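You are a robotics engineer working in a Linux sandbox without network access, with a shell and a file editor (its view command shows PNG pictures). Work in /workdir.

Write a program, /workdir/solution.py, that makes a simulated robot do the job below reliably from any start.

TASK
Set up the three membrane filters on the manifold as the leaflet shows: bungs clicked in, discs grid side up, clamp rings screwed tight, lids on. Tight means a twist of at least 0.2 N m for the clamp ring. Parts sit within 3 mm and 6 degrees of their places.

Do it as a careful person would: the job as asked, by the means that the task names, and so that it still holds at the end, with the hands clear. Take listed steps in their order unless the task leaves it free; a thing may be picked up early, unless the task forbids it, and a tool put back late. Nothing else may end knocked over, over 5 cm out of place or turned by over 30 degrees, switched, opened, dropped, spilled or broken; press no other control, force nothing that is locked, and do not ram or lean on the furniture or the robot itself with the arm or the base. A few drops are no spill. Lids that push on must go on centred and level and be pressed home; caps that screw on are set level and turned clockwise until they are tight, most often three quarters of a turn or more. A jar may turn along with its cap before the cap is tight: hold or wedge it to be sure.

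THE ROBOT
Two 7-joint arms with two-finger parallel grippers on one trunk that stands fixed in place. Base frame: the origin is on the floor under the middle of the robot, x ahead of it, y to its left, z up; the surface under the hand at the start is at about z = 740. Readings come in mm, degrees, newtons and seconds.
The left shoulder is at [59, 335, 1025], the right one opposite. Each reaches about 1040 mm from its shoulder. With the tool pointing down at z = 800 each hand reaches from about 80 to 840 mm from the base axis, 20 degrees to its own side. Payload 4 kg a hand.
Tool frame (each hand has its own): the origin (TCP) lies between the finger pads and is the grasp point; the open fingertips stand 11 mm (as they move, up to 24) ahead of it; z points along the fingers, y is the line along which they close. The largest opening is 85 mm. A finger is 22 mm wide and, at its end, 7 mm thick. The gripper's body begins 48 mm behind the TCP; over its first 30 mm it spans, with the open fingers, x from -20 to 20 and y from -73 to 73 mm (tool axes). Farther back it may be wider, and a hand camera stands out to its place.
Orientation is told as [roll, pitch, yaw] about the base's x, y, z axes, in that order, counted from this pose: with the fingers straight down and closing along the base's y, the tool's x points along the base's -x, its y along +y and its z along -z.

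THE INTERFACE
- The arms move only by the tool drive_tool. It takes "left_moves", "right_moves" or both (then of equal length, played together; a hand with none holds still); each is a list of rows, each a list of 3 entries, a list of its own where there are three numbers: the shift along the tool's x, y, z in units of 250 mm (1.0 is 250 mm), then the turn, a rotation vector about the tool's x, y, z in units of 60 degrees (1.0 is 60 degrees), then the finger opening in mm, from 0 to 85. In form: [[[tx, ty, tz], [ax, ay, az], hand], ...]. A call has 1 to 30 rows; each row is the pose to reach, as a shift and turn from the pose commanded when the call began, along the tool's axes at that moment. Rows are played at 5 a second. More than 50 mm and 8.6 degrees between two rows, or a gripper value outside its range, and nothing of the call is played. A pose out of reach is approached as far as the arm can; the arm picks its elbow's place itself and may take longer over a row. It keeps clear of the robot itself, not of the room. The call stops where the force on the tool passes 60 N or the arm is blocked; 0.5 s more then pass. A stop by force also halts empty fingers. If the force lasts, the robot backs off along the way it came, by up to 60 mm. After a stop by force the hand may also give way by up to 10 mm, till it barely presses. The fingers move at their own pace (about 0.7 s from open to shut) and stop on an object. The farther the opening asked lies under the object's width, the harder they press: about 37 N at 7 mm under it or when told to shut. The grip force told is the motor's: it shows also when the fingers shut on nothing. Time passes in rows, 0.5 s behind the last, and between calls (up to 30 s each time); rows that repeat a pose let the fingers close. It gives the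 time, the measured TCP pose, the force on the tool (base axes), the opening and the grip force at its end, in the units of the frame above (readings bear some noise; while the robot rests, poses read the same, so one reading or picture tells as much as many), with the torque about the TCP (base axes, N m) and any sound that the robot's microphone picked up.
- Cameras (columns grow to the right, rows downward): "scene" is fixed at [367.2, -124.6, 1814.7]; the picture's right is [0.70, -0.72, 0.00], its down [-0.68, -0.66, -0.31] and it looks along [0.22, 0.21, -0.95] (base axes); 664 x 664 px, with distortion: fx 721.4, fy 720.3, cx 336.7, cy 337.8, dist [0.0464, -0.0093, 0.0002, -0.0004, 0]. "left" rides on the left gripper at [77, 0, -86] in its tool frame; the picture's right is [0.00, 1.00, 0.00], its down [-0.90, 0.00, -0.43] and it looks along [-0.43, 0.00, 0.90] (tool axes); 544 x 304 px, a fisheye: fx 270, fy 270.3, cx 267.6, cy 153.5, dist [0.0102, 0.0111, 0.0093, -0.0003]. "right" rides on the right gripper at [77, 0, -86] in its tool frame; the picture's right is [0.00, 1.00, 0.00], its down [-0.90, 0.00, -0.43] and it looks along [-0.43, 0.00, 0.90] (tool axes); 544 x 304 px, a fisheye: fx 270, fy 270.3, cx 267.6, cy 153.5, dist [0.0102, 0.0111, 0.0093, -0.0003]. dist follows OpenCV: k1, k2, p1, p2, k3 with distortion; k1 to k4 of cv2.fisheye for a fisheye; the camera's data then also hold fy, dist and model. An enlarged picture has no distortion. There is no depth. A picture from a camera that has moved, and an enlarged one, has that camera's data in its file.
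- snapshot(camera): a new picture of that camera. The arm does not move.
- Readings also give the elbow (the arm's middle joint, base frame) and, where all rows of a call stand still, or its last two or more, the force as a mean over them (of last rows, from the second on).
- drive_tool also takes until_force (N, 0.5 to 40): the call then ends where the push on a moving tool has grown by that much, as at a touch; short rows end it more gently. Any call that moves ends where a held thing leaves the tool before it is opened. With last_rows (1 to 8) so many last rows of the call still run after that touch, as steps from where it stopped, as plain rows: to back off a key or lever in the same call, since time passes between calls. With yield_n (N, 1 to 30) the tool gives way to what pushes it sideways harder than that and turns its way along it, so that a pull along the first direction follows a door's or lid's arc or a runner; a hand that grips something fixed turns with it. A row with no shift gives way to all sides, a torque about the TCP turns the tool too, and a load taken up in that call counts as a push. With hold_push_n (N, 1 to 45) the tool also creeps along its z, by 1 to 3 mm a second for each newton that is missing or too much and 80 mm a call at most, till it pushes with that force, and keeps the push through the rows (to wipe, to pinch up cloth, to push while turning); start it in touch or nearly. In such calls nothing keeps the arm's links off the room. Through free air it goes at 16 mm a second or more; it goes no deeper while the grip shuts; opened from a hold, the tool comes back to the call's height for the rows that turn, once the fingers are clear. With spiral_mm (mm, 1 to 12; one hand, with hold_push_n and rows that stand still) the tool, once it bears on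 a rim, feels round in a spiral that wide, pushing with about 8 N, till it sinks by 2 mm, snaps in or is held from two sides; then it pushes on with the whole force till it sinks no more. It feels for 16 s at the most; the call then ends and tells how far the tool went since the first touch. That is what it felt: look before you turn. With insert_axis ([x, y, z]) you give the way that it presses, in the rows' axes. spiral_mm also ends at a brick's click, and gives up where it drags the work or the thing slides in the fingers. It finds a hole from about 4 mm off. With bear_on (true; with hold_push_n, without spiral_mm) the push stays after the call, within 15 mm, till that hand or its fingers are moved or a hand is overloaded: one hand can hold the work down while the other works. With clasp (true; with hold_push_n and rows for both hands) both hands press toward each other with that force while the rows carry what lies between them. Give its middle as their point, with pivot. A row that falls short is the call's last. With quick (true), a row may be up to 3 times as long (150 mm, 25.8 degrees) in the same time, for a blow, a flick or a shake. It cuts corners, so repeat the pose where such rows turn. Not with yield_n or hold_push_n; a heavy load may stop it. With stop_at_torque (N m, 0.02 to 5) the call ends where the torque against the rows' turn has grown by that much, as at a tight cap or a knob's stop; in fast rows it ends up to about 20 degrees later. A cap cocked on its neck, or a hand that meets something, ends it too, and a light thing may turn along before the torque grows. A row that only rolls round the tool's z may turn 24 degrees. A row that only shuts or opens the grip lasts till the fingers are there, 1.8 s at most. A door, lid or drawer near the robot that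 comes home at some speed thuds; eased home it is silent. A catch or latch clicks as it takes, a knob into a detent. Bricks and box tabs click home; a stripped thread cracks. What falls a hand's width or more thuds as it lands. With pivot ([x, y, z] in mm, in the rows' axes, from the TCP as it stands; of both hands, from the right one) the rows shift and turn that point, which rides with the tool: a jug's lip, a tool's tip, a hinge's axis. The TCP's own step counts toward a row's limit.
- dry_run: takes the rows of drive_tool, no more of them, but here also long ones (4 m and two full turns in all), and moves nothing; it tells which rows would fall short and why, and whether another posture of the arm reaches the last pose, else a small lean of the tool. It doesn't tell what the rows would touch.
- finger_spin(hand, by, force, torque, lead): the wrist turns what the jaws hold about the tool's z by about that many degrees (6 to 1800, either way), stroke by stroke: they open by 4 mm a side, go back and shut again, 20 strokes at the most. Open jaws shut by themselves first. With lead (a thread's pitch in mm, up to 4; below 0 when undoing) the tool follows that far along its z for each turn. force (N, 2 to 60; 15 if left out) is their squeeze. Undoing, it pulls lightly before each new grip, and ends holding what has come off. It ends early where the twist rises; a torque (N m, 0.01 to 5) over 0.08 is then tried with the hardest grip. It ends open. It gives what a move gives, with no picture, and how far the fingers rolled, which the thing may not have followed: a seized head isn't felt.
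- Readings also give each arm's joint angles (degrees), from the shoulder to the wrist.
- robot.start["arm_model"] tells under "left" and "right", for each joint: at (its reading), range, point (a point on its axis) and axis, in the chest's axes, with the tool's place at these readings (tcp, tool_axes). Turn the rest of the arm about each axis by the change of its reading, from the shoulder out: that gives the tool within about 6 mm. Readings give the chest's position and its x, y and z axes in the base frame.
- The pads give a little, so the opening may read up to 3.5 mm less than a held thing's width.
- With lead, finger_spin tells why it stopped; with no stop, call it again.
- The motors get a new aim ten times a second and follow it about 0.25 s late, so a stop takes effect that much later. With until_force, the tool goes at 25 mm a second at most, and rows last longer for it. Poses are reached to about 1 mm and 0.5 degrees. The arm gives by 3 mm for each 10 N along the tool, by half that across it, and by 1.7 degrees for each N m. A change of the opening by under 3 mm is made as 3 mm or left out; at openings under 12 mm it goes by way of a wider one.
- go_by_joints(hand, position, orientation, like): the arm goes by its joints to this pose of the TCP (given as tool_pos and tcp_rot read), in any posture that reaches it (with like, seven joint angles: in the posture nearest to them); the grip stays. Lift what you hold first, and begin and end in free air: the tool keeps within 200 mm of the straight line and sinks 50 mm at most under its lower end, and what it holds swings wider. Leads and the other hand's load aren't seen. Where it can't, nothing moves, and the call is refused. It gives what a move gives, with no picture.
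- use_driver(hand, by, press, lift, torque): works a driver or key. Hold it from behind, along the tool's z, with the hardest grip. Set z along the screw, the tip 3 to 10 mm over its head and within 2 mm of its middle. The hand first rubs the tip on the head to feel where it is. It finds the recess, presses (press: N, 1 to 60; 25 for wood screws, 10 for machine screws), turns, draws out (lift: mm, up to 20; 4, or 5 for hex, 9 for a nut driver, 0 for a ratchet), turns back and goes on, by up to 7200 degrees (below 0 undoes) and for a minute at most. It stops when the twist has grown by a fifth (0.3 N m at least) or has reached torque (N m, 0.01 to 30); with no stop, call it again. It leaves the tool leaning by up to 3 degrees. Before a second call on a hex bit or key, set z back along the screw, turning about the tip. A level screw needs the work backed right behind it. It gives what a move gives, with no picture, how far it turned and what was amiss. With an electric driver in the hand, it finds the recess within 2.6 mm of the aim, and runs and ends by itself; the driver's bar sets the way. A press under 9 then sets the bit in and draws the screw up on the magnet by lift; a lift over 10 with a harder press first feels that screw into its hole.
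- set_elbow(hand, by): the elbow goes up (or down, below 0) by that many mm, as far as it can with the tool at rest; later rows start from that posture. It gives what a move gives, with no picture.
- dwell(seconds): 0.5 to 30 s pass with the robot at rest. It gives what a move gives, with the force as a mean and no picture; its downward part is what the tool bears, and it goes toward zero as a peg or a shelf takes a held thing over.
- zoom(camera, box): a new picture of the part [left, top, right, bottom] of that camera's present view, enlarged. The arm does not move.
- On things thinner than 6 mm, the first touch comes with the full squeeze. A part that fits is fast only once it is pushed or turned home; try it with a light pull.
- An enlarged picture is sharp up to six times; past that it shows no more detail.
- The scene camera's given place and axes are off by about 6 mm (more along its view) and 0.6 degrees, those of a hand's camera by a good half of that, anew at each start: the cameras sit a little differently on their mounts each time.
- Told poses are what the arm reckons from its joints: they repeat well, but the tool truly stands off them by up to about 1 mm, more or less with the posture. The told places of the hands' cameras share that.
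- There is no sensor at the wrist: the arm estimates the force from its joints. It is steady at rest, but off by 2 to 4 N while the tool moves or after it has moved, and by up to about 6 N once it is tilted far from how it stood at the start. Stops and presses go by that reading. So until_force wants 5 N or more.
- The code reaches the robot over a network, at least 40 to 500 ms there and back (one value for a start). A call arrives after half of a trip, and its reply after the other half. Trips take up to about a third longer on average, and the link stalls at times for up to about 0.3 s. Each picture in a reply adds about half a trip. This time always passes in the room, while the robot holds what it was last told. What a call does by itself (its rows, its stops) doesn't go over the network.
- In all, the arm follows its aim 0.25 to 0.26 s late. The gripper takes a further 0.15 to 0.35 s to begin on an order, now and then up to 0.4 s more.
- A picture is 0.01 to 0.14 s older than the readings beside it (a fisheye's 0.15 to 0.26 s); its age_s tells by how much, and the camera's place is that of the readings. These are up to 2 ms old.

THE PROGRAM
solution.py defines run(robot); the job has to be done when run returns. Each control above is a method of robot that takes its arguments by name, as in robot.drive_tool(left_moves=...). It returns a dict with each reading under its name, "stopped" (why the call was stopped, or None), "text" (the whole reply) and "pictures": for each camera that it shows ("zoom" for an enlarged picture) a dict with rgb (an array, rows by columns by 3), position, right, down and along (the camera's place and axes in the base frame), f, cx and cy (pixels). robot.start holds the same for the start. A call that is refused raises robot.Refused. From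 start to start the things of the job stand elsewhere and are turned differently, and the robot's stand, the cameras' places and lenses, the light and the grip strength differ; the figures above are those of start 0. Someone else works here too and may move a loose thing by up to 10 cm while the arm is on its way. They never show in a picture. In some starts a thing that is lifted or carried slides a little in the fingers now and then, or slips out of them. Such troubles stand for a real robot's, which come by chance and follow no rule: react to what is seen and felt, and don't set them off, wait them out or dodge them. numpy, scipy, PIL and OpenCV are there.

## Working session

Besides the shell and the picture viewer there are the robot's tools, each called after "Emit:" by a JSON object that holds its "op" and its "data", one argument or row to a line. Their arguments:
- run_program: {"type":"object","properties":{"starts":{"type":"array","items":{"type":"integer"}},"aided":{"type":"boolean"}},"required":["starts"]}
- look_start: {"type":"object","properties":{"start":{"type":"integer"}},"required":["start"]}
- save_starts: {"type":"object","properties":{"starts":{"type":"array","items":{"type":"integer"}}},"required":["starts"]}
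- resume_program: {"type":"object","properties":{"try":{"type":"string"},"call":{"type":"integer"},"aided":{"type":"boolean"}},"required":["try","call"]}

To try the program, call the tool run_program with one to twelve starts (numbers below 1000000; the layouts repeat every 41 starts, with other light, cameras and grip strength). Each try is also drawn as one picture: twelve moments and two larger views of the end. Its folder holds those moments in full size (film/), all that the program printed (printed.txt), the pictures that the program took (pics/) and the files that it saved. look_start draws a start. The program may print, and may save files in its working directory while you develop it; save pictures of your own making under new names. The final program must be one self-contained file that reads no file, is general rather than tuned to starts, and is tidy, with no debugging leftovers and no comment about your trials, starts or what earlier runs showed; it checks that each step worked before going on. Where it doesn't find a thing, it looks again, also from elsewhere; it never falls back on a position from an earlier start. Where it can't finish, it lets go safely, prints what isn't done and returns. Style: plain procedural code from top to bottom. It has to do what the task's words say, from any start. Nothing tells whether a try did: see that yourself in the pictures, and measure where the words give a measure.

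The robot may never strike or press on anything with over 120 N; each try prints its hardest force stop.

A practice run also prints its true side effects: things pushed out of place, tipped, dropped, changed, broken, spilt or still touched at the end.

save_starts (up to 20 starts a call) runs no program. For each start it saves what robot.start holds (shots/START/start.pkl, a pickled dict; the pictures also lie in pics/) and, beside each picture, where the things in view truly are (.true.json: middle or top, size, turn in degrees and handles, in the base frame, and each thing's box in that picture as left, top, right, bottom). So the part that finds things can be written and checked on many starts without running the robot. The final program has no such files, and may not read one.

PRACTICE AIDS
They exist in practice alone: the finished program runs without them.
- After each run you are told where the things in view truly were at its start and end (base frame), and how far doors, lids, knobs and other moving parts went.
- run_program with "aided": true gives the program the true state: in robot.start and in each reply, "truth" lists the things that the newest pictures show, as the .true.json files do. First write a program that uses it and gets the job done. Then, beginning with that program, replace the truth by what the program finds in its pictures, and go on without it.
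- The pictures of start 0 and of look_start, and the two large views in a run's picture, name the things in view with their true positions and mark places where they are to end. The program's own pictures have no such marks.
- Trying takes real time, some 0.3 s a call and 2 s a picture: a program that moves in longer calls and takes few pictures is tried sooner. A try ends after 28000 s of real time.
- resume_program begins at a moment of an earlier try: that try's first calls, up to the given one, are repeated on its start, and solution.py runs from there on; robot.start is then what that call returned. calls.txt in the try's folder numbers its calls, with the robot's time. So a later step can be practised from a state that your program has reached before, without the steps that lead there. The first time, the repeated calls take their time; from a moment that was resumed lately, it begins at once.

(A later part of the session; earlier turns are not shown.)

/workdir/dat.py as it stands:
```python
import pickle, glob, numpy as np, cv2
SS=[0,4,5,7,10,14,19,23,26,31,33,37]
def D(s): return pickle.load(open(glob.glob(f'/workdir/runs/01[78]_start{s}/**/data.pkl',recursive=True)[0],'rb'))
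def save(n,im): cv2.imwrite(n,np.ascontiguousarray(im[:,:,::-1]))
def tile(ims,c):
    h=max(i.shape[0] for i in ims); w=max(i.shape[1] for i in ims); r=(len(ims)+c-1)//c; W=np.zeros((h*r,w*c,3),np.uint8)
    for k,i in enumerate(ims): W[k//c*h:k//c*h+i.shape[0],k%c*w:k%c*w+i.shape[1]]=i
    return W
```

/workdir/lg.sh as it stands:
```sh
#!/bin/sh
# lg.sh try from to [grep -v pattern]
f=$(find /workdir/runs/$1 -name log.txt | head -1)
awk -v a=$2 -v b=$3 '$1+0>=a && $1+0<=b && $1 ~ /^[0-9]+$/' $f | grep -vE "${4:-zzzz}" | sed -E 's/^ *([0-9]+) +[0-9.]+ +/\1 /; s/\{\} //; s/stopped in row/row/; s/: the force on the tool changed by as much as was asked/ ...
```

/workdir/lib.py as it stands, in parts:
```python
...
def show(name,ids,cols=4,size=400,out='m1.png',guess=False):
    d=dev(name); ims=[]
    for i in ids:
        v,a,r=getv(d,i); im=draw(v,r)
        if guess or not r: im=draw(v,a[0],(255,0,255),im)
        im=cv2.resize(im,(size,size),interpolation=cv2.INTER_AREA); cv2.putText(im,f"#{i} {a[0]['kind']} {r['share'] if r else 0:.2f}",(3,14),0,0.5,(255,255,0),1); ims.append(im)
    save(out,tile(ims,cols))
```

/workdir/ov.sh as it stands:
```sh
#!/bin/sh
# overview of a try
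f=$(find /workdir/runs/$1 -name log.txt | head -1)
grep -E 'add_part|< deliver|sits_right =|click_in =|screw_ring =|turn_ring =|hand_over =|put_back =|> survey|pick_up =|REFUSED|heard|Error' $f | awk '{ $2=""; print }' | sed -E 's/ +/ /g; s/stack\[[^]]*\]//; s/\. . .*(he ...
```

```bash
cd /workdir; python -c "
from lib import *
show('021_start5',[16,18,19,21,22,24,241,244],4,330)"; for s in 5 14 23 31 33 37 26 19; do echo == $s; f=runs/021_start$s/log.txt; [ -f $f ] || f=$(find runs/021_start$s -name log.txt); grep -E 'feel_along.*\(18.00,-4\)' $f | awk '{printf "%s:%s ", $1, $NF}'; echo; done
```

```text
== 5
106:9.64 115:16.23 124:19.07 133:15.35 142:14.61 151:17.29 161:16.38 170:15.09 217:10.84 226:15.42 235:19.12 244:14.65 253:15.70 266:15.65 275:14.33 322:10.49 331:15.09 340:19.39 349:17.59 361:14.71 371:16.66 380:14.80 427:10.33 436:14.77 445:19.08 454:15.82 466:16.01 476:16.88 486:17.34 533:1.54 570:2.37 608:0.77 
== 14
106:10.37 118:1.42 155:10.13 164:15.20 173:18.46 183:3.98 222:10.28 236:15.09 245:16.03 256:16.26 265:15.94 276:16.02 285:16.50 334:0.29 
== 23
109:9.80 118:-0.07 159:0.27 201:1.22 
== 31
106:-0.20 142:9.49 151:9.95 160:9.81 173:9.08 189:0.78 229:0.08 
== 33
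110:10.30 119:4.07 159:0.22 197:0.34 
== 37
108:10.70 120:11.40 129:10.60 144:12.13 160:12.51 210:10.44 222:11.80 237:11.18 249:1.11 312:0.55 348:10.63 358:15.07 370:16.92 382:16.81 391:16.88 445:10.41 454:15.60 467:16.31 476:17.48 485:16.25 497:15.08 
== 26
117:2.07 154:0.71 192:1.59 
== 19
108:9.49 117:9.57 126:-0.35 163:10.76 172:9.96 181:-0.14 220:8.47 229:15.16 238:15.65 247:17.95 256:18.67 265:14.78 274:14.98 283:16.86 334:0.28 
```

View /workdir/m1.png

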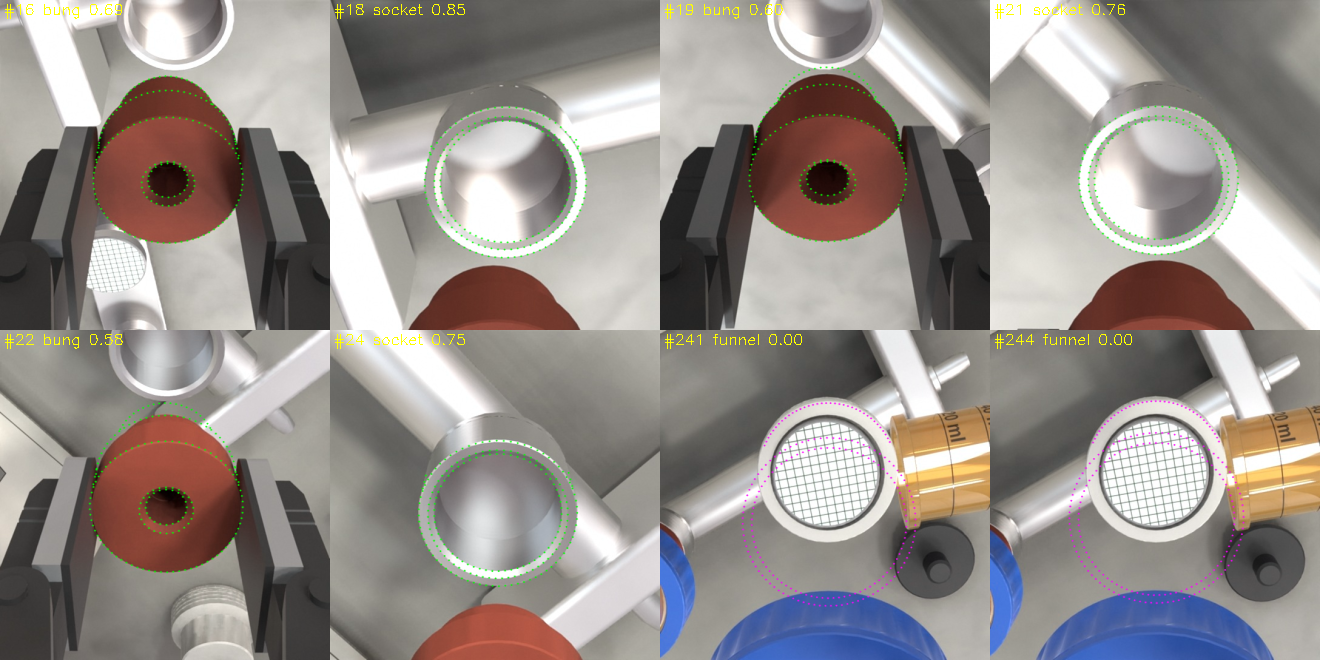

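```bash
cd /workdir; ./lg.sh 021_start5 891 1073 'twist|squeeze| d . .* op (5[0-9]|6[0-9])' | cut -c1-170 | head -150
```

```text
891 < deliver = True
891 < fetch = left
891 > sits_right left funnel stack[627.5 8.9 0.0]
892 . d l [626.8,8.8,959.2] [-0.1,-0.2,150.1] F [0.7,-1.4,0.4] op 70.3 0.0 
893 . d l [626.8,8.8,959.3] [-0.1,-0.2,150.1] F [0.7,-1.5,0.4] op 70.3 0.1 
894 < locate funnel@[627.5 8.9 854.0]^[0.0 0.0] 4 2 () = funnel@[626.8 8.3 854.4]^[0.0 0.1] sh0.75 #220
894 < sits_right = True
894 < add_part = True
894 > add_part ring stack[630.2 199.2 0.0]
894 > fetch ring stack[630.2 199.2 0.0]
894 > pick_up ring@[373.0 55.0 740.0]^[0.0 0.0] stack[630.2 199.2 0.0]
894 > reach_for ring@[373.0 55.0 740.0]^[0.0 0.0] stack[630.2 199.2 0.0]
894 < plan_grasp ring@[373.0 55.0 740.0]^[0.0 0.0] stack[630.2 199.2 0.0] (left,right) = (left,0,0,[41.2 29.3 0.0 108.6 -0.0 42.2 3.9])
895 . g r [340.1,-430.2,1120.5] [-0.1,0.0,-179.9] F [-0.6,-0.9,0.0] op 69.5 0.1 
895 < travel right [-19.9 -2.3 0.0 95.2 0.0 87.1 19.9] = True
896 . d l [626.8,8.8,959.2] [-0.1,-0.2,150.1] F [0.6,-1.4,0.4] op 73.3 0.0 
897 . g l [372.6,54.5,919.6] [-0.1,0.0,135.2] F [-0.4,-1.4,0.8] op 73.3 0.0 
898 . d l [373.0,54.6,849.1] [0.0,-0.2,135.2] F [0.3,-0.4,0.8] op 73.3 0.0 
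898 < travel left [41.2 29.3 0.0 108.6 -0.0 42.2 3.9] = True
899 . d l [373.0,54.6,849.4] [0.0,-0.1,135.2] F [0.3,-0.5,1.2] op 73.3 0.1 
900 < locate ring@[373.0 55.0 740.0]^[0.0 0.0] 14 1 = ring@[373.5 55.9 740.3]^[-0.4 0.0] sh0.76 #221
901 . d l [373.5,56.1,785.9] [-0.2,0.1,135.2] F [0.1,-0.1,1.7] op 73.3 0.0 
902 . d l [373.4,55.9,786.4] [-0.2,0.1,135.2] F [0.1,-0.1,1.8] op 73.3 0.0 
903 < locate ring@[373.5 55.9 740.3]^[-0.4 0.0] sh0.76 6 1 = ring@[373.3 55.9 740.2]^[-0.1 0.1] sh0.73 #222
904 . d l [373.4,55.9,786.4] [-0.2,0.1,135.2] F [0.0,0.0,1.7] op 73.3 0.0 
904 < reach_for = (left,0,0)
905 . d l [372.5,55.9,773.7] [-0.2,0.1,135.2] F [-0.1,-1.1,1.0] op 73.3 0.1 
906 . d l [373.4,55.2,770.3] [-0.2,0.2,135.2] F [-0.3,-1.0,1.1] op 73.3 0.1 
906 < feel_along left [373.2 55.9 770.1] [-0.0 -0.0 -1.0] (4,0) 8 = 0.16
907 < close_on left ring@[373.3 55.9 740.2]^[-0.1 0.1] sh0.73 0 = True
908 < pick_up = (left,0)
908 > deliver left stack[630.2 199.2 0.0]
909 . g l [606.0,223.5,1011.0] [-0.2,0.2,135.2] F [0.3,-0.7,1.1] op 57.5 18.9 
910 < travel left [11.0 36.5 0.0 67.7 0.1 75.7 34.0] = True
912 < locate ring@[605.3 223.5 946.5]^[-0.2 0.0] 5 4 = ring@[605.2 223.7 946.1]^[-0.1 -0.1] sh0.62 #223
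912 < locate ring@[605.3 223.5 946.5]^[-0.2 0.0] 14 30 ([-0.7 -0.7 -0.0]) = ring@[605.2 223.7 946.1]^[-0.0 -0.1] sh0.62 #224
912 < measure_load left = 0.09
913 < locate funnel@[630.2 199.2 854.0]^[0.0 0.0] 8 0.50 = funnel@[630.4 198.7 854.1]^[0.0 0.1] sh0.76 #225
913 < measure_stack left funnel stack[630.4 198.8 0.0] = True
917 < feel_along left [630.8 198.2 880.2] [-0.0 -0.0 -1.0] (53,-4) 6 = 0.07
919 < deliver = True
919 < fetch = left
919 > sits_right left ring stack[630.4 198.8 0.0]
920 . d l [630.8,198.4,960.1] [-0.2,0.2,135.2] F [-0.4,-0.6,0.2] op 70.8 0.0 
921 . d l [630.8,198.4,960.1] [-0.2,0.2,135.2] F [-0.4,-0.6,0.2] op 70.8 0.1 
922 < locate ring@[630.4 198.8 850.0]^[0.0 0.0] 4 2 () = ring@[630.1 198.8 850.0]^[-0.3 0.2] sh0.58 #226
922 < sits_right = True
922 < add_part = True
922 > screw_ring stack[630.4 198.8 0.0]
922 < plan_screwing stack[630.4 198.8 0.0] = (left,list17,[12.9 41.5 0.0 61.2 -0.0 77.3 15.2],[70.9 72.6 0.0 77.3 -77.3 -73.6 29.6],[617.4 198.8 826.0])
925 . g l [329.9,300.2,1110.0] [-0.1,0.3,179.9] F [0.5,-0.2,0.6] op 65.5 0.0 
925 < travel left [6.1 -5.7 0.0 100.1 -0.0 85.6 -6.1] = True
926 . g r [548.7,199.5,946.3] [0.1,81.7,-179.9] F [-0.4,1.5,-0.3] op 55.6 0.1 
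927 < travel right [70.9 72.6 0.0 77.3 -77.3 -73.6 29.6] = True
928 . g l [630.6,198.1,961.7] [0.1,0.0,152.0] F [-0.9,-1.0,1.1] op 65.5 0.1 
928 < travel left [12.9 41.5 0.0 61.2 -0.0 77.3 15.2] = True
930 < locate funnel@[630.4 198.8 854.0]^[0.0 0.0] 8 0.50 = funnel@[630.4 198.7 854.2]^[-0.2 0.2] sh0.60 #227
930 < measure_stack left funnel stack[630.2 199.0 0.0] = True
932 < feel_along right [617.2 199.0 826.0] [1.0 0.0 -0.1] (45,0) 8 = -0.14
933 . d r [617.2,199.1,825.9] [0.1,82.2,-179.8] F [-1.0,3.1,-1.1] op 39.3 22.8 
934 . d r [617.2,199.1,825.9] [0.2,82.1,-179.7] F [-1.6,2.0,-1.1] op 39.3 38.7 
936 < feel_along left [630.2 199.0 876.5] [-0.0 -0.0 -1.0] (1) 8 = 1.00
936 > turn_ring left list17 stack[630.2 199.0 0.0]
975 < turn_ring = True
980 < locate ring@[630.2 199.0 842.0]^[0.0 0.0] 10 2 = ring@[629.6 198.7 842.6]^[-0.2 0.5] sh0.58 #228
981 . g l [329.8,299.9,1110.5] [-0.2,0.1,179.9] F [-0.6,-0.8,0.9] op 65.9 0.1 
981 < travel left [6.1 -5.7 0.0 100.1 -0.0 85.6 -6.1] = True
983 . g r [339.0,-430.0,1119.6] [-0.1,0.1,-179.9] F [0.0,-0.5,0.0] op 56.1 0.1 
983 < travel right [-19.9 -2.3 0.0 95.2 0.0 87.1 19.9] = True
983 < screw_ring = True
983 > add_part ring stack[628.7 104.0 0.0]
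983 > fetch ring stack[628.7 104.0 0.0]
983 > pick_up ring@[469.0 -107.0 740.0]^[0.0 0.0] stack[628.7 104.0 0.0]
983 > reach_for ring@[469.0 -107.0 740.0]^[0.0 0.0] stack[628.7 104.0 0.0]
983 < plan_grasp ring@[469.0 -107.0 740.0]^[0.0 0.0] stack[628.7 104.0 0.0] (left,right) = (left,0,0,[46.8 49.1 0.0 67.7 -0.0 63.2 -1.8])
984 . g r [339.3,-429.9,1119.4] [-0.1,0.0,-179.9] F [0.2,-0.4,-0.1] op 56.1 0.1 
984 < travel right [-19.9 -2.3 0.0 95.2 0.0 87.1 19.9] = True
985 . d l [330.3,299.9,1110.4] [0.2,-0.2,179.9] F [-0.3,-1.2,0.9] op 72.9 0.1 
986 . g l [469.3,-107.3,849.1] [-0.3,0.0,135.0] F [0.2,0.1,0.7] op 72.9 0.0 
986 < travel left [46.8 49.1 0.0 67.7 -0.0 63.2 -1.8] = True
987 . d l [469.3,-107.2,849.5] [-0.2,0.1,135.0] F [0.4,-0.3,0.9] op 72.9 0.0 
988 < locate ring@[469.0 -107.0 740.0]^[0.0 0.0] 14 1 = ring@[468.0 -108.3 740.4]^[-0.3 -0.0] sh0.67 #229
989 . d l [467.7,-108.4,786.1] [-0.2,0.1,135.0] F [0.0,-0.7,1.1] op 72.9 0.0 
990 . d l [467.7,-108.3,786.4] [-0.2,0.1,135.0] F [0.1,-0.8,1.0] op 72.9 0.0 
991 < locate ring@[468.0 -108.3 740.4]^[-0.3 -0.0] sh0.67 6 1 = ring@[468.0 -108.4 740.2]^[-0.2 0.1] sh0.73 #230
992 . d l [467.7,-108.3,786.4] [-0.2,0.1,135.0] F [0.2,-0.7,0.9] op 72.9 0.1 
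992 < reach_for = (left,0,0)
993 . d l [468.1,-108.5,774.5] [-0.2,0.1,135.0] F [0.6,0.1,1.9] op 72.9 0.0 
994 . d l [467.8,-108.4,770.1] [-0.2,0.1,135.0] F [-0.2,-1.9,2.3] op 72.9 0.1 
994 < feel_along left [467.9 -108.4 770.1] [-0.0 -0.0 -1.0] (4,0) 8 = -0.03
995 < close_on left ring@[468.0 -108.4 740.2]^[-0.2 0.1] sh0.73 0 = True
996 < pick_up = (left,0)
996 > deliver left stack[628.7 104.0 0.0]
998 . g l [603.6,128.7,1011.6] [-0.2,0.1,135.0] F [-0.1,-0.5,-0.1] op 57.1 18.7 
999 < travel left [20.3 40.1 0.0 61.0 0.2 78.8 24.7] = True
1001 < locate ring@[603.2 128.7 945.6]^[-0.2 0.1] 5 4 = ring@[602.7 128.7 946.3]^[0.8 -0.1] sh0.66 #231
1001 < locate ring@[603.2 128.7 945.6]^[-0.2 0.1] 14 30 ([-0.7 -0.7 -0.0]) = ring@[602.7 128.7 946.3]^[0.8 -0.1] sh0.67 #232
1001 < measure_load left = 0.76
1002 < locate funnel@[628.7 104.0 854.0]^[0.0 0.0] 8 0.50 = funnel@[630.1 102.7 854.1]^[-0.1 0.2] sh0.81 #233
1002 < measure_stack left funnel stack[630.0 102.9 0.0] = True
1006 < feel_along left [630.0 102.9 879.9] [-0.0 -0.0 -1.0] (53,-4) 6 = 0.73
1008 < deliver = True
1008 < fetch = left
1008 > sits_right left ring stack[630.0 102.9 0.0]
1009 . d l [630.0,103.1,957.2] [-0.7,0.7,135.1] F [-0.3,-0.8,1.3] op 70.3 0.0 
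1010 . d l [630.0,103.0,957.2] [-0.7,0.7,135.1] F [-0.2,-0.9,1.3] op 70.3 0.1 
1011 < locate ring@[630.0 102.9 850.0]^[0.0 0.0] 4 2 () = ring@[629.2 104.1 850.0]^[-0.2 0.2] sh0.59 #234
1011 < sits_right = True
1011 < add_part = True
1011 > screw_ring stack[630.0 102.9 0.0]
1011 < plan_screwing stack[630.0 102.9 0.0] = (left,list17,[21.6 46.0 0.0 52.4 -0.0 81.6 6.4],[67.1 67.9 0.0 97.4 -69.7 -76.6 13.8],[617.0 102.9 826.0])
1013 . g l [329.7,299.8,1110.4] [0.0,0.0,-180.0] F [0.6,0.2,1.1] op 66.4 0.0 
1013 < travel left [6.1 -5.7 0.0 100.1 -0.0 85.6 -6.1] = True
1014 . g r [548.3,103.7,995.3] [-1.2,82.0,179.0] F [-0.3,3.6,-1.9] op 56.1 0.0 
1015 < travel right [67.1 67.9 0.0 97.4 -69.7 -76.6 13.8] = True
1016 . g l [630.1,102.4,961.2] [0.0,0.0,152.2] F [0.1,-0.7,1.3] op 66.4 0.1 
1016 < travel left [21.6 46.0 0.0 52.4 -0.0 81.6 6.4] = True
1018 < locate funnel@[630.0 102.9 854.0]^[0.0 0.0] 8 0.50 = funnel@[629.7 104.5 854.1]^[-0.4 0.2] sh0.62 #235
1018 < measure_stack left funnel stack[629.3 104.6 0.0] = True
1020 < feel_along right [616.3 104.6 826.0] [1.0 0.0 -0.1] (45,0) 8 = 0.57
1021 . d r [615.7,104.5,826.4] [-0.5,82.0,179.5] F [0.4,2.8,-1.7] op 39.3 23.2 
1022 . d r [615.7,104.5,826.4] [-0.5,82.0,179.5] F [0.3,2.9,-1.5] op 39.3 38.5 
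1024 < feel_along left [629.3 104.6 876.5] [-0.0 -0.0 -1.0] (1) 8 = 1.60
1024 > turn_ring left list17 stack[629.3 104.6 0.0]
1064 < turn_ring = True
1069 < locate ring@[629.3 104.6 842.0]^[0.0 0.0] 10 2 = ring@[628.7 104.3 842.6]^[-0.3 0.5] sh0.61 #236
1070 . g l [330.0,300.1,1110.5] [-0.1,0.3,-179.8] F [0.4,-0.7,1.2] op 66.8 0.0 
1070 < travel left [6.1 -5.7 0.0 100.1 -0.0 85.6 -6.1] = True
1072 . g r [339.8,-430.0,1120.0] [-0.1,0.3,-179.7] F [-0.2,0.1,0.5] op 56.1 0.0 
1072 < travel right [-19.9 -2.3 0.0 95.2 0.0 87.1 19.9] = True
1072 < screw_ring = True
1072 > add_part ring stack[627.5 8.9 0.0]
1072 > fetch ring stack[627.5 8.9 0.0]
1072 > pick_up ring@[367.0 -221.0 740.0]^[0.0 0.0] stack[627.5 8.9 0.0]
1072 > reach_for ring@[367.0 -221.0 740.0]^[0.0 0.0] stack[627.5 8.9 0.0]
1072 < plan_grasp ring@[367.0 -221.0 740.0]^[0.0 0.0] stack[627.5 8.9 0.0] (left,right) = (left,0,0,[60.8 53.6 0.0 58.0 -0.0 68.4 -0.8])
1073 . g r [340.0,-429.9,1119.9] [-0.1,0.3,-179.7] F [-0.1,0.1,0.6] op 56.1 0.0 
1073 < travel right [-19.9 -2.3 0.0 95.2 0.0 87.1 19.9] = True
```

```bash
cd /workdir; ls runs/021_start5 runs/021_start5/*/ | head -40; python -c "
from lib import *
show('021_start5',[220,225,227,228,233,234,235,236],4,330)"; ./lg.sh 021_start5 922 935; ./lg.sh 021_start5 975 983;  ./lg.sh 021_start5 1011 1023; ./lg.sh 021_start5 1064 1072
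```

```text
runs/021_start5:
calls.txt
dev.pkl
film
film.png
log.txt
pics
printed.txt
solution.py

runs/021_start5/film/:
00_0s.png
01_70s.png
02_116s.png
03_202s.png
04_284s.png
05_457s.png
06_630s.png
07_941s.png
08_1101s.png
09_1355s.png
10_1591s.png
11_1902s.png

runs/021_start5/pics/:
000_left.json
000_left.png
000_right.json
000_right.png
000_scene.json
000_scene.png
007_left.json
007_left.png
009_left.json
009_left.png
011_left.json
011_left.png
014_left.json
014_left.png
016_left.json
922 < locate ring@[630.4 198.8 850.0]^[0.0 0.0] 4 2 () = ring@[630.1 198.8 850.0]^[-0.3 0.2] sh0.58 #226
922 < sits_right = True
922 < add_part = True
922 > screw_ring stack[630.4 198.8 0.0]
922 < plan_screwing stack[630.4 198.8 0.0] = (left,list17,[12.9 41.5 0.0 61.2 -0.0 77.3 15.2],[70.9 72.6 0.0 77.3 -77.3 -73.6 29.6],[617.4 198.8 826.0])
923 . d l [630.8,198.5,960.1] [-0.2,0.2,135.2] F [-0.3,-0.6,0.2] op 65.5 0.1 
924 . d r [340.1,-430.2,1120.5] [-0.1,0.0,-179.9] F [0.1,0.4,0.2] op 55.6 0.0 
925 . g l [329.9,300.2,1110.0] [-0.1,0.3,179.9] F [0.5,-0.2,0.6] op 65.5 0.0 
925 < travel left [6.1 -5.7 0.0 100.1 -0.0 85.6 -6.1] = True
926 . g r [548.7,199.5,946.3] [0.1,81.7,-179.9] F [-0.4,1.5,-0.3] op 55.6 0.1 
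927 . d r [548.5,199.5,835.4] [-0.1,82.2,179.9] F [-0.5,2.5,0.4] op 56.1 0.0 
927 < travel right [70.9 72.6 0.0 77.3 -77.3 -73.6 29.6] = True
928 . g l [630.6,198.1,961.7] [0.1,0.0,152.0] F [-0.9,-1.0,1.1] op 65.5 0.1 
928 < travel left [12.9 41.5 0.0 61.2 -0.0 77.3 15.2] = True
929 . d l [630.7,199.0,961.8] [0.1,0.0,152.1] F [-0.1,-0.1,0.8] op 65.5 0.1 
930 < locate funnel@[630.4 198.8 854.0]^[0.0 0.0] 8 0.50 = funnel@[630.4 198.7 854.2]^[-0.2 0.2] sh0.60 #227
930 < measure_stack left funnel stack[630.2 199.0 0.0] = True
931 . d r [572.8,199.1,831.9] [0.1,82.1,180.0] F [-1.6,1.9,-0.6] op 55.6 0.1 
932 . d r [617.3,199.2,825.7] [0.2,82.1,-179.9] F [-1.1,2.1,-0.8] op 55.6 0.1 
932 < feel_along right [617.2 199.0 826.0] [1.0 0.0 -0.1] (45,0) 8 = -0.14
933 . d r [617.2,199.1,825.9] [0.1,82.2,-179.8] F [-1.0,3.1,-1.1] op 39.3 22.8 
934 . d r [617.2,199.1,825.9] [0.2,82.1,-179.7] F [-1.6,2.0,-1.1] op 39.3 38.7 
934 < squeeze right 34 24 = True
935 . d l [629.9,199.3,946.6] [0.1,0.0,152.1] F [-0.4,-1.2,2.5] op 65.5 0.0 
975 . d l [629.7,198.8,877.7] [-0.2,0.0,120.1] F [0.2,-0.9,0.3] op 65.9 0.1 
975 < twist left stack[630.2 199.0 0.0] = 0.01
975 < turn_ring = True
976 . d l [630.2,198.6,962.7] [-0.2,0.0,120.1] F [0.3,-0.6,0.6] op 65.9 0.1 
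977 . d r [617.3,199.2,825.9] [0.3,82.1,-179.7] F [-0.1,2.6,-1.9] op 56.1 0.0 
978 . d r [548.8,199.3,835.7] [0.2,82.1,-179.7] F [-0.9,1.6,-1.1] op 56.1 0.1 
979 . d l [630.2,198.7,962.3] [-0.2,0.0,120.1] F [0.4,-0.6,0.7] op 65.9 0.2 
980 < locate ring@[630.2 199.0 842.0]^[0.0 0.0] 10 2 = ring@[629.6 198.7 842.6]^[-0.2 0.5] sh0.58 #228
981 . g l [329.8,299.9,1110.5] [-0.2,0.1,179.9] F [-0.6,-0.8,0.9] op 65.9 0.1 
981 < travel left [6.1 -5.7 0.0 100.1 -0.0 85.6 -6.1] = True
982 . d r [548.6,199.5,945.6] [0.1,82.1,-179.8] F [-0.7,3.1,-1.8] op 56.1 0.0 
983 . g r [339.0,-430.0,1119.6] [-0.1,0.1,-179.9] F [0.0,-0.5,0.0] op 56.1 0.1 
983 < travel right [-19.9 -2.3 0.0 95.2 0.0 87.1 19.9] = True
983 < screw_ring = True
983 > add_part ring stack[628.7 104.0 0.0]
983 > fetch ring stack[628.7 104.0 0.0]
983 > pick_up ring@[469.0 -107.0 740.0]^[0.0 0.0] stack[628.7 104.0 0.0]
983 > reach_for ring@[469.0 -107.0 740.0]^[0.0 0.0] stack[628.7 104.0 0.0]
983 < plan_grasp ring@[469.0 -107.0 740.0]^[0.0 0.0] stack[628.7 104.0 0.0] (left,right) = (left,0,0,[46.8 49.1 0.0 67.7 -0.0 63.2 -1.8])
1011 < locate ring@[630.0 102.9 850.0]^[0.0 0.0] 4 2 () = ring@[629.2 104.1 850.0]^[-0.2 0.2] sh0.59 #234
1011 < sits_right = True
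1011 < add_part = True
1011 > screw_ring stack[630.0 102.9 0.0]
1011 < plan_screwing stack[630.0 102.9 0.0] = (left,list17,[21.6 46.0 0.0 52.4 -0.0 81.6 6.4],[67.1 67.9 0.0 97.4 -69.7 -76.6 13.8],[617.0 102.9 826.0])
1012 . d l [630.0,103.1,957.2] [-0.7,0.7,135.1] F [-0.2,-0.9,1.3] op 66.4 0.0 
1013 . g l [329.7,299.8,1110.4] [0.0,0.0,-180.0] F [0.6,0.2,1.1] op 66.4 0.0 
1013 < travel left [6.1 -5.7 0.0 100.1 -0.0 85.6 -6.1] = True
1014 . g r [548.3,103.7,995.3] [-1.2,82.0,179.0] F [-0.3,3.6,-1.9] op 56.1 0.0 
1015 . d r [549.0,102.8,835.9] [-0.7,82.0,179.3] F [-0.9,2.2,-1.0] op 56.1 0.1 
1015 < travel right [67.1 67.9 0.0 97.4 -69.7 -76.6 13.8] = True
1016 . g l [630.1,102.4,961.2] [0.0,0.0,152.2] F [0.1,-0.7,1.3] op 66.4 0.1 
1016 < travel left [21.6 46.0 0.0 52.4 -0.0 81.6 6.4] = True
1017 . d l [630.1,102.7,961.7] [0.0,0.1,152.3] F [-0.2,-0.9,0.6] op 66.4 0.1 
1018 < locate funnel@[630.0 102.9 854.0]^[0.0 0.0] 8 0.50 = funnel@[629.7 104.5 854.1]^[-0.4 0.2] sh0.62 #235
1018 < measure_stack left funnel stack[629.3 104.6 0.0] = True
1019 . d r [572.1,104.5,832.5] [-0.1,82.0,179.9] F [-1.0,1.9,-1.4] op 56.1 0.0 
1020 . d r [615.8,104.7,826.4] [-0.7,82.0,179.4] F [-0.1,2.5,-1.6] op 56.1 0.0 
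1020 < feel_along right [616.3 104.6 826.0] [1.0 0.0 -0.1] (45,0) 8 = 0.57
1021 . d r [615.7,104.5,826.4] [-0.5,82.0,179.5] F [0.4,2.8,-1.7] op 39.3 23.2 
1022 . d r [615.7,104.5,826.4] [-0.5,82.0,179.5] F [0.3,2.9,-1.5] op 39.3 38.5 
1022 < squeeze right 34 24 = True
1023 . d l [629.2,104.7,946.5] [0.0,0.1,152.3] F [-0.5,-0.4,1.0] op 66.4 0.0 
1064 . d l [629.2,104.4,876.9] [0.2,0.2,120.1] F [-0.1,-0.8,1.3] op 66.8 0.0 
1064 < twist left stack[629.3 104.6 0.0] = 0.15
1064 < turn_ring = True
1065 . d l [629.2,104.8,962.5] [0.2,0.2,120.1] F [-0.6,-0.4,1.0] op 66.8 0.0 
1066 . d r [616.5,104.8,826.6] [-0.5,82.0,179.5] F [-0.1,2.6,-1.6] op 56.1 0.0 
1067 . d r [547.5,103.3,836.1] [-0.6,82.0,179.4] F [1.0,3.1,-1.9] op 56.1 0.1 
1068 . d l [629.3,104.8,962.5] [0.2,0.2,120.1] F [-0.7,-0.3,1.1] op 66.8 0.2 
1069 < locate ring@[629.3 104.6 842.0]^[0.0 0.0] 10 2 = ring@[628.7 104.3 842.6]^[-0.3 0.5] sh0.61 #236
1070 . g l [330.0,300.1,1110.5] [-0.1,0.3,-179.8] F [0.4,-0.7,1.2] op 66.8 0.0 
1070 < travel left [6.1 -5.7 0.0 100.1 -0.0 85.6 -6.1] = True
1071 . d r [548.1,102.8,996.0] [-0.3,81.8,179.7] F [-0.5,3.3,-2.0] op 56.1 0.0 
1072 . g r [339.8,-430.0,1120.0] [-0.1,0.3,-179.7] F [-0.2,0.1,0.5] op 56.1 0.0 
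1072 < travel right [-19.9 -2.3 0.0 95.2 0.0 87.1 19.9] = True
1072 < screw_ring = True
1072 > add_part ring stack[627.5 8.9 0.0]
1072 > fetch ring stack[627.5 8.9 0.0]
1072 > pick_up ring@[367.0 -221.0 740.0]^[0.0 0.0] stack[627.5 8.9 0.0]
1072 > reach_for ring@[367.0 -221.0 740.0]^[0.0 0.0] stack[627.5 8.9 0.0]
1072 < plan_grasp ring@[367.0 -221.0 740.0]^[0.0 0.0] stack[627.5 8.9 0.0] (left,right) = (left,0,0,[60.8 53.6 0.0 58.0 -0.0 68.4 -0.8])
```

View /workdir/m1.png

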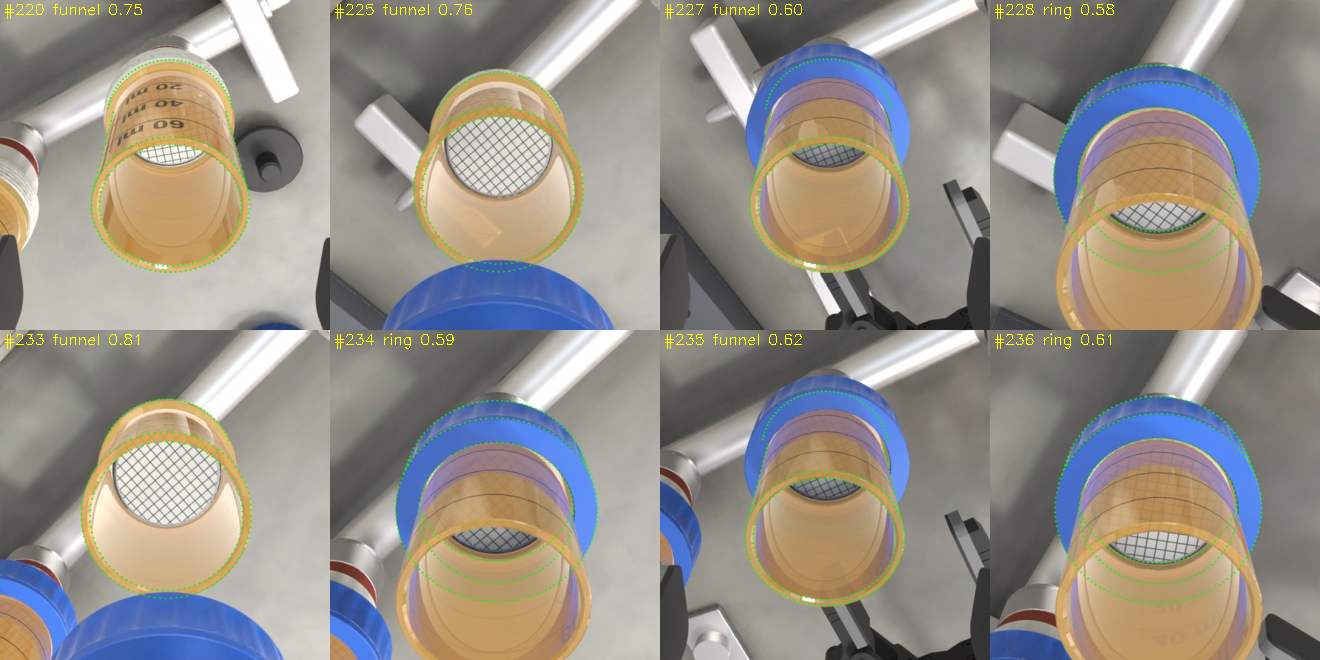

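```bash
cd /workdir; for s in 31 33; do echo == $s; ./ov.sh 021_start$s | grep -E 'funnel|ring|disc'| cut -c1-900; done; ./lg.sh 021_start23 381 413; ./lg.sh 021_start23 593 634 '^[0-9]+ [<>] (fetch|pick|reach|travel)'
```

```text
== 31
326 add_part disc ;339 pick_up=(left,0);350 deliver=True;353 sits_right=True;353 add_part=True
353 add_part disc ;366 pick_up=(left,0);377 deliver=True;380 sits_right=True;380 add_part=True
380 add_part disc ;393 pick_up=(left,0);404 deliver=True;407 sits_right=True;407 add_part=True
407 add_part funnel ;420 pick_up=(left,0);430 deliver=True;433 sits_right=True;433 add_part=True
433 add_part funnel ;446 pick_up=(left,0);456 deliver=True;459 sits_right=True;459 add_part=True
459 add_part funnel ;472 pick_up=(left,0);483 deliver=True;486 sits_right=True;486 add_part=True
486 add_part ring ;499 pick_up=(left,0);511 deliver=True;514 sits_right=True;514 add_part=True;602 turn_ring=False;610 screw_ring=False;641 turn_ring=True;649 screw_ring=True
649 add_part ring ;662 pick_up=(left,0);672 survey;701 deliver=True;707 sits_right=False;712 pick_up=None;712 survey;745 pick_up=(left,0);755 survey;782 survey;809 survey;836 survey;855 deliver=False;863 put_back=None;863 survey;896 pick_up=(left,0);905 survey;932 survey;959 survey;if == before and add_part(robot, kind, stack) and kind == "r;File line 1283, in add_part;if raise TimeoutError('dev limit');TimeoutError: limit;
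== 33
295 add_part disc ;309 pick_up=(left,0);320 deliver=True;323 sits_right=True;323 add_part=True
323 add_part disc ;337 pick_up=(left,0);347 deliver=True;350 sits_right=True;350 add_part=True
350 add_part disc ;363 pick_up=(right,0);373 deliver=True;376 sits_right=True;376 add_part=True
376 add_part funnel ;389 pick_up=(left,0);399 deliver=True;402 sits_right=True;402 add_part=True
402 add_part funnel ;416 pick_up=(left,0);426 deliver=True;429 sits_right=True;429 add_part=True
429 add_part funnel ;443 pick_up=(left,0);453 deliver=True;456 sits_right=True;456 add_part=True
456 add_part ring ;470 pick_up=(left,0);481 deliver=True;484 sits_right=True;484 add_part=True;489 screw_ring=False;490 screw_ring=False;497 survey;517 screw_ring=False
517 add_part ring ;530 pick_up=(left,0);539 survey;566 survey;593 survey;620 survey;639 deliver=False;647 put_back=None;647 survey;680 pick_up=(left,0);689 survey;716 survey;743 survey;766 deliver=False;775 put_back=None;775 survey;808 pick_up=(left,0);817 survey;844 survey;867 deliver=False;876 put_back=None;876 survey;909 pick_up=(left,0);918 survey;945 survey;972 survey;999 survey;1018 deliver=False;1026 put_back=None;1026 survey;1059 pick_up=(left,0);1068 survey;1095 survey;1122 survey;1149 survey;1168 deliver=False;1176 put_back=None;1176 survey;1209 pick_up=(left,0);1218 survey;1245 survey;1272 survey;if == before and add_part(robot, kind, stack) and kind == "r;File line 1283, in add_part;if raise TimeoutError('dev limit');TimeoutError: limit;
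381 < locate disc@[756.4 25.2 850.0]^[0.0 0.0] 4 2 () = disc@[757.0 25.0 850.0]^[1.0 0.6] sh0.85 #76
381 < shows_grid disc@[757.0 25.0 850.0]^[1.0 0.6] sh0.85 = True
381 < sits_right = True
381 < add_part = True
381 > add_part funnel stack[758.5 215.6 0.0]
381 > fetch funnel stack[758.5 215.6 0.0]
381 > pick_up funnel@[493.0 -155.0 740.0]^[0.0 0.0] stack[758.5 215.6 0.0]
381 > reach_for funnel@[493.0 -155.0 740.0]^[0.0 0.0] stack[758.5 215.6 0.0]
381 < plan_grasp funnel@[493.0 -155.0 740.0]^[0.0 0.0] stack[758.5 215.6 0.0] (left,right) = (left,0,12,[48.5 46.3 0.0 70.0 0.9 51.7 -4.0])
382 . g r [339.6,-430.0,1119.9] [-0.1,0.0,179.9] F [-0.3,1.8,-1.7] op 70.8 0.1 
382 < travel right [-19.9 -2.3 0.0 95.1 -0.0 87.1 19.9] = True
383 . d l [329.7,299.8,1110.0] [0.1,0.1,-180.0] F [0.7,0.9,0.7] op 57.7 0.1 
384 . g l [492.4,-155.4,872.4] [-0.3,11.9,135.0] F [0.0,0.6,0.9] op 57.7 0.0 
384 < travel left [48.5 46.3 0.0 70.0 0.9 51.7 -4.0] = True
385 . d l [492.7,-155.0,872.8] [-0.2,12.0,135.0] F [-0.1,0.5,1.2] op 57.7 0.0 
386 < locate funnel@[493.0 -155.0 740.0]^[0.0 0.0] 14 1 = funnel@[491.2 -156.4 740.2]^[0.3 -0.1] sh0.83 #77
387 . d l [491.5,-156.5,834.0] [0.2,11.8,135.1] F [0.7,0.2,0.6] op 57.7 0.0 
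388 . d l [491.2,-156.4,834.3] [0.2,11.7,135.1] F [1.0,0.3,0.6] op 57.7 0.0 
389 < locate funnel@[491.2 -156.4 740.2]^[0.3 -0.1] sh0.83 6 1 = funnel@[490.9 -156.6 739.6]^[0.6 -0.1] sh0.81 #78
390 . d l [491.2,-156.5,834.3] [0.2,11.7,135.1] F [1.0,0.5,0.4] op 57.7 0.1 
390 < reach_for = (left,0,12)
391 . d l [491.5,-156.7,807.8] [0.2,11.7,135.1] F [0.3,0.9,1.3] op 57.7 0.0 
392 . d l [491.8,-156.9,803.3] [0.2,11.7,135.1] F [-0.5,1.7,1.7] op 57.7 0.0 
392 < feel_along left [491.6 -156.7 803.6] [-0.0 -0.0 -1.0] (4,0) 8 = -0.33
393 . d l [491.7,-157.1,803.8] [0.5,11.5,135.2] F [-0.4,-0.4,0.7] op 43.5 28.5 
393 < close_on left funnel@[490.9 -156.6 739.6]^[0.6 -0.1] sh0.81 0 = True
394 . d l [491.4,-156.9,879.0] [0.5,11.5,135.2] F [-0.8,1.2,-0.3] op 43.5 27.8 
394 < pick_up = (left,0)
394 > deliver left stack[758.5 215.6 0.0]
395 . g l [719.8,225.3,981.1] [0.1,11.9,165.7] F [-0.5,0.8,-0.9] op 43.5 27.7 
396 . d l [720.5,225.2,945.6] [0.1,11.8,165.7] F [0.0,0.5,-0.4] op 43.5 28.1 
396 < travel left [8.3 45.2 0.0 58.0 -1.5 64.8 6.4] = True
397 . d l [720.0,224.9,946.4] [0.1,11.9,165.7] F [-0.5,1.3,0.0] op 43.5 28.0 
398 < locate funnel@[719.9 225.3 881.4]^[0.2 -0.1] 5 4 = funnel@[720.5 225.5 882.4]^[-0.4 -0.3] sh0.83 #79
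398 < locate funnel@[719.9 225.3 881.4]^[0.2 -0.1] 14 30 ([-0.2 -1.0 0.0]) = funnel@[720.5 225.5 882.4]^[-0.4 -0.3] sh0.83 #80
398 < measure_load left = 0.53
399 < locate holder@[758.5 215.6 796.0]^[0.0 0.0] 8 0.50 = holder@[758.4 215.4 795.9]^[-0.1 0.0] sh0.79 #81
399 < measure_stack left holder stack[758.4 215.4 0.0] = True
400 . d l [757.8,215.0,935.5] [0.2,11.5,165.7] F [-0.3,1.9,1.0] op 43.5 27.6 
401 . d l [758.2,214.8,921.7] [0.2,11.5,165.7] F [-0.5,1.4,1.1] op 43.5 28.1 
402 . d l [758.7,214.7,918.1] [0.3,11.8,165.7] F [-0.1,0.7,3.7] op 43.5 27.9 
402 < feel_along left [758.4 215.1 918.0] [-0.0 -0.0 -1.0] (4.00,-4) 6 = 0.06
403 . d l [758.3,214.9,914.5] [0.4,11.6,165.7] F [0.6,0.8,0.1] op 53.9 0.1 
404 . d l [758.4,214.8,965.5] [0.4,11.6,165.7] F [0.0,1.5,1.0] op 53.9 0.1 
404 < deliver = True
404 < fetch = left
404 > sits_right left funnel stack[758.4 215.4 0.0]
405 . d l [758.4,214.8,965.1] [0.4,11.5,165.7] F [0.1,0.6,0.9] op 69.9 0.1 
406 . d l [758.4,214.8,965.1] [0.4,11.5,165.7] F [-0.1,1.0,1.0] op 69.9 0.0 
407 < locate funnel@[758.4 215.4 854.0]^[0.0 0.0] 4 2 () = funnel@[758.7 215.1 854.0]^[0.0 -0.0] sh0.78 #82
407 < sits_right = True
407 < add_part = True
407 > add_part funnel stack[758.0 120.6 0.0]
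407 > fetch funnel stack[758.0 120.6 0.0]
407 > pick_up funnel@[736.0 -263.0 740.0]^[0.0 0.0] stack[758.0 120.6 0.0]
407 > reach_for funnel@[736.0 -263.0 740.0]^[0.0 0.0] stack[758.0 120.6 0.0]
407 < plan_grasp funnel@[736.0 -263.0 740.0]^[0.0 0.0] stack[758.0 120.6 0.0] (left,right) = (right,0,35,[21.2 62.6 0.0 44.3 35.4 79.7 -104.8])
408 . g l [329.6,299.8,1109.9] [0.2,0.2,-179.9] F [-0.5,0.1,0.3] op 69.9 0.1 
408 < travel left [6.1 -5.7 0.0 100.1 -0.0 85.6 -6.1] = True
409 . d r [340.1,-429.7,1119.7] [0.0,-0.1,180.0] F [-1.0,2.0,-2.0] op 57.7 0.1 
410 . g r [733.7,-256.4,873.6] [0.1,34.8,104.9] F [0.7,0.5,0.4] op 57.7 0.1 
410 < travel right [21.2 62.6 0.0 44.3 35.4 79.7 -104.8] = True
411 . d r [733.6,-256.3,873.1] [0.1,34.8,104.9] F [0.6,0.4,-0.1] op 57.7 0.0 
412 < locate funnel@[736.0 -263.0 740.0]^[0.0 0.0] 14 1 = funnel@[737.7 -264.6 739.9]^[0.0 -0.0] sh0.84 #83
412 < reach_for = None
412 < pick_up = None
412 < fetch = None
412 > survey 
413 . g r [339.8,-429.5,1120.2] [-0.2,0.1,-179.9] F [-0.6,0.3,-0.8] op 57.7 0.1 
413 < travel right [-19.9 -2.3 0.0 95.1 -0.0 87.1 19.9] = True
593 . d r [754.8,23.8,966.6] [0.2,24.3,-149.8] F [-1.1,1.0,-1.8] op 53.9 0.0 
593 < deliver = True
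593 < fetch = right
593 > sits_right right funnel stack[756.6 25.1 0.0]
594 . d r [754.9,23.9,966.3] [0.2,24.3,-149.8] F [-1.0,0.9,-1.6] op 69.9 0.1 
595 . d r [754.9,23.8,966.3] [0.2,24.3,-149.8] F [-1.0,0.8,-1.6] op 69.9 0.0 
596 < locate funnel@[756.6 25.1 854.0]^[0.0 0.0] 4 2 () = funnel@[757.6 25.9 853.8]^[-0.7 -0.1] sh0.88 #95
596 < sits_right = True
596 < add_part = True
596 > add_part ring stack[760.0 216.0 0.0]
596 > fetch ring stack[760.0 216.0 0.0]
596 > pick_up ring@[478.0 52.0 740.0]^[0.0 0.0] stack[760.0 216.0 0.0]
596 > reach_for ring@[478.0 52.0 740.0]^[0.0 0.0] stack[760.0 216.0 0.0]
596 < plan_grasp ring@[478.0 52.0 740.0]^[0.0 0.0] stack[760.0 216.0 0.0] (left,right) = (left,0,12,[27.0 34.9 0.0 98.4 -16.0 42.3 74.4])
597 . g r [340.0,-430.3,1120.2] [-0.1,-0.1,179.8] F [0.1,-0.1,-1.0] op 69.9 0.1 
597 < travel right [-19.9 -2.3 0.0 95.1 -0.0 87.1 19.9] = True
598 . d l [329.9,299.1,1110.1] [0.0,0.0,179.9] F [-0.2,0.9,1.1] op 72.8 0.2 
599 . g l [477.7,51.2,851.0] [0.0,12.0,90.1] F [-0.6,0.4,1.1] op 72.8 0.1 
599 < travel left [27.0 34.9 0.0 98.4 -16.0 42.3 74.4] = True
600 . d l [477.7,51.3,850.9] [0.0,12.0,90.1] F [-0.8,0.4,1.1] op 72.8 0.0 
601 < locate ring@[478.0 52.0 740.0]^[0.0 0.0] 14 1 = ring@[477.1 50.3 739.9]^[0.0 -0.3] sh0.83 #96
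602 . d l [477.1,49.2,787.0] [0.1,11.5,90.1] F [0.2,0.5,2.0] op 72.8 0.0 
603 . d l [477.1,49.2,787.3] [0.1,11.5,90.1] F [0.1,1.0,1.8] op 72.8 0.0 
604 < locate ring@[477.1 50.3 739.9]^[0.0 -0.3] sh0.83 6 1 = ring@[477.4 49.9 739.9]^[-0.1 -0.1] sh0.80 #97
605 . d l [477.3,49.3,787.4] [0.0,12.0,90.1] F [0.1,0.2,0.8] op 72.8 0.1 
605 < reach_for = (left,0,12)
606 . d l [477.3,49.0,775.9] [0.1,12.0,90.1] F [0.9,-0.1,1.4] op 72.8 0.0 
607 . d l [477.7,48.9,771.6] [0.0,12.0,90.1] F [-1.1,0.6,1.4] op 72.8 0.1 
607 < feel_along left [477.4 49.2 771.7] [-0.0 -0.0 -1.0] (4,0) 8 = -0.11
608 . d l [477.6,48.9,771.6] [0.0,12.0,90.1] F [-0.9,0.5,1.5] op 58.9 28.4 
608 < close_on left ring@[477.4 49.9 739.9]^[-0.1 -0.1] sh0.80 0 = True
609 . d l [477.3,48.8,847.6] [0.0,12.0,90.1] F [0.2,1.4,1.3] op 58.9 27.8 
609 < pick_up = (left,0)
609 > deliver left stack[760.0 216.0 0.0]
610 . g l [720.1,225.6,1012.6] [0.0,12.2,165.0] F [-0.6,0.9,0.6] op 58.9 28.3 
611 . d l [720.4,225.5,977.7] [0.0,12.2,165.0] F [-0.4,0.4,1.4] op 58.9 28.3 
611 < travel left [8.2 44.2 0.0 54.2 -1.5 69.6 6.9] = True
612 . d l [720.5,225.5,977.9] [0.0,12.2,165.0] F [-0.3,0.6,2.2] op 58.9 28.2 
613 < locate ring@[719.6 225.7 946.0]^[-0.1 -0.0] 5 4 = ring@[720.1 226.1 947.1]^[0.1 -0.0] sh0.67 #98
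613 < locate ring@[719.6 225.7 946.0]^[-0.1 -0.0] 14 30 ([-0.3 -1.0 0.0]) = ring@[720.1 226.1 947.1]^[0.1 -0.0] sh0.67 #99
613 < measure_load left = 0.12
614 < locate funnel@[760.0 216.0 854.0]^[0.0 0.0] 8 0.50 = funnel@[758.8 214.9 853.9]^[-0.0 0.0] sh0.77 #100
614 < measure_stack left funnel stack[758.8 214.9 0.0] = True
615 . d l [758.4,213.8,966.8] [0.0,12.2,165.0] F [-0.1,1.7,1.5] op 58.9 28.1 
616 . d l [759.1,213.8,933.5] [0.0,12.1,165.0] F [-0.2,0.5,2.7] op 58.9 27.4 
617 . d l [759.1,214.6,881.3] [0.0,12.2,165.0] F [-0.8,0.5,1.9] op 58.9 28.3 TOUCH
618 . d l [759.1,214.6,881.3] [0.0,12.2,165.0] F [-2.9,0.5,6.5] op 58.9 28.0 
618 < feel_along left [759.1 214.3 880.8] [-0.0 -0.0 -1.0] (53,-4) 6 = 0.50
619 . d l [759.1,214.6,881.3] [0.0,12.2,165.0] F [-1.1,0.8,1.4] op 68.7 0.0 
620 . d l [758.8,214.5,957.7] [0.0,12.2,165.0] F [0.1,-0.3,0.7] op 68.7 0.1 
620 < deliver = True
620 < fetch = left
620 > sits_right left ring stack[758.8 214.9 0.0]
621 . d l [758.9,214.5,957.0] [0.0,12.2,165.0] F [-0.2,0.6,0.9] op 68.7 0.1 
622 . d l [758.9,214.5,957.0] [0.0,12.2,165.0] F [0.0,0.7,1.0] op 68.7 0.1 
623 < locate ring@[758.8 214.9 850.0]^[0.0 0.0] 4 2 () = ring@[758.1 215.3 849.6]^[-0.0 -0.0] sh0.56 #101
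623 < sits_right = True
623 < add_part = True
623 > screw_ring stack[758.8 214.9 0.0]
623 < plan_screwing stack[758.8 214.9 0.0] = (left,list14,[12.9 60.2 0.0 23.9 8.4 90.4 -56.4],[60.2 78.5 0.0 58.4 -72.9 -64.1 41.2],[745.8 214.9 826.0])
624 . d l [758.9,214.5,957.0] [0.0,12.2,165.0] F [0.0,0.3,1.0] op 66.1 0.2 
625 . d r [340.0,-430.4,1120.0] [0.0,-0.2,179.8] F [0.1,0.7,-1.2] op 56.0 0.1 
626 . g l [329.5,300.2,1109.9] [0.2,0.1,179.8] F [1.5,1.0,2.1] op 66.1 0.1 
626 < travel left [6.1 -5.7 0.0 100.1 -0.0 85.6 -6.1] = True
627 . d r [339.7,-430.2,1155.0] [0.0,-0.1,179.8] F [-0.6,0.3,-0.5] op 56.0 0.0 
628 . g r [677.0,215.1,835.7] [-1.5,82.1,178.7] F [-1.4,-1.8,-2.4] op 56.0 0.1 
628 < travel right [60.2 78.5 0.0 58.4 -72.9 -64.1 41.2] = True
629 . g l [759.0,215.0,961.8] [-0.1,9.9,-135.8] F [0.0,1.2,1.9] op 66.1 0.0 
629 < travel left [12.9 60.2 0.0 23.9 8.4 90.4 -56.4] = True
630 . d l [759.0,215.1,961.4] [-0.1,9.9,-135.9] F [0.1,1.6,1.9] op 66.1 0.2 
631 < locate funnel@[758.8 214.9 854.0]^[0.0 0.0] 8 0.50 = None #102
631 < measure_stack left funnel stack[758.8 214.9 0.0] = False
632 . g l [329.8,299.8,1110.2] [0.2,0.2,179.8] F [1.3,1.8,2.4] op 66.1 0.0 
632 < travel left [6.1 -5.7 0.0 100.1 -0.0 85.6 -6.1] = True
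633 . g r [340.2,-429.5,1155.2] [0.0,0.0,-179.9] F [-0.1,0.3,-2.2] op 56.8 0.1 
634 . d r [339.5,-429.5,1119.8] [0.0,-0.1,-179.8] F [1.3,0.9,-0.2] op 56.8 0.0 
634 < travel right [-19.9 -2.3 0.0 95.1 -0.0 87.1 19.9] = True
634 > survey 
```

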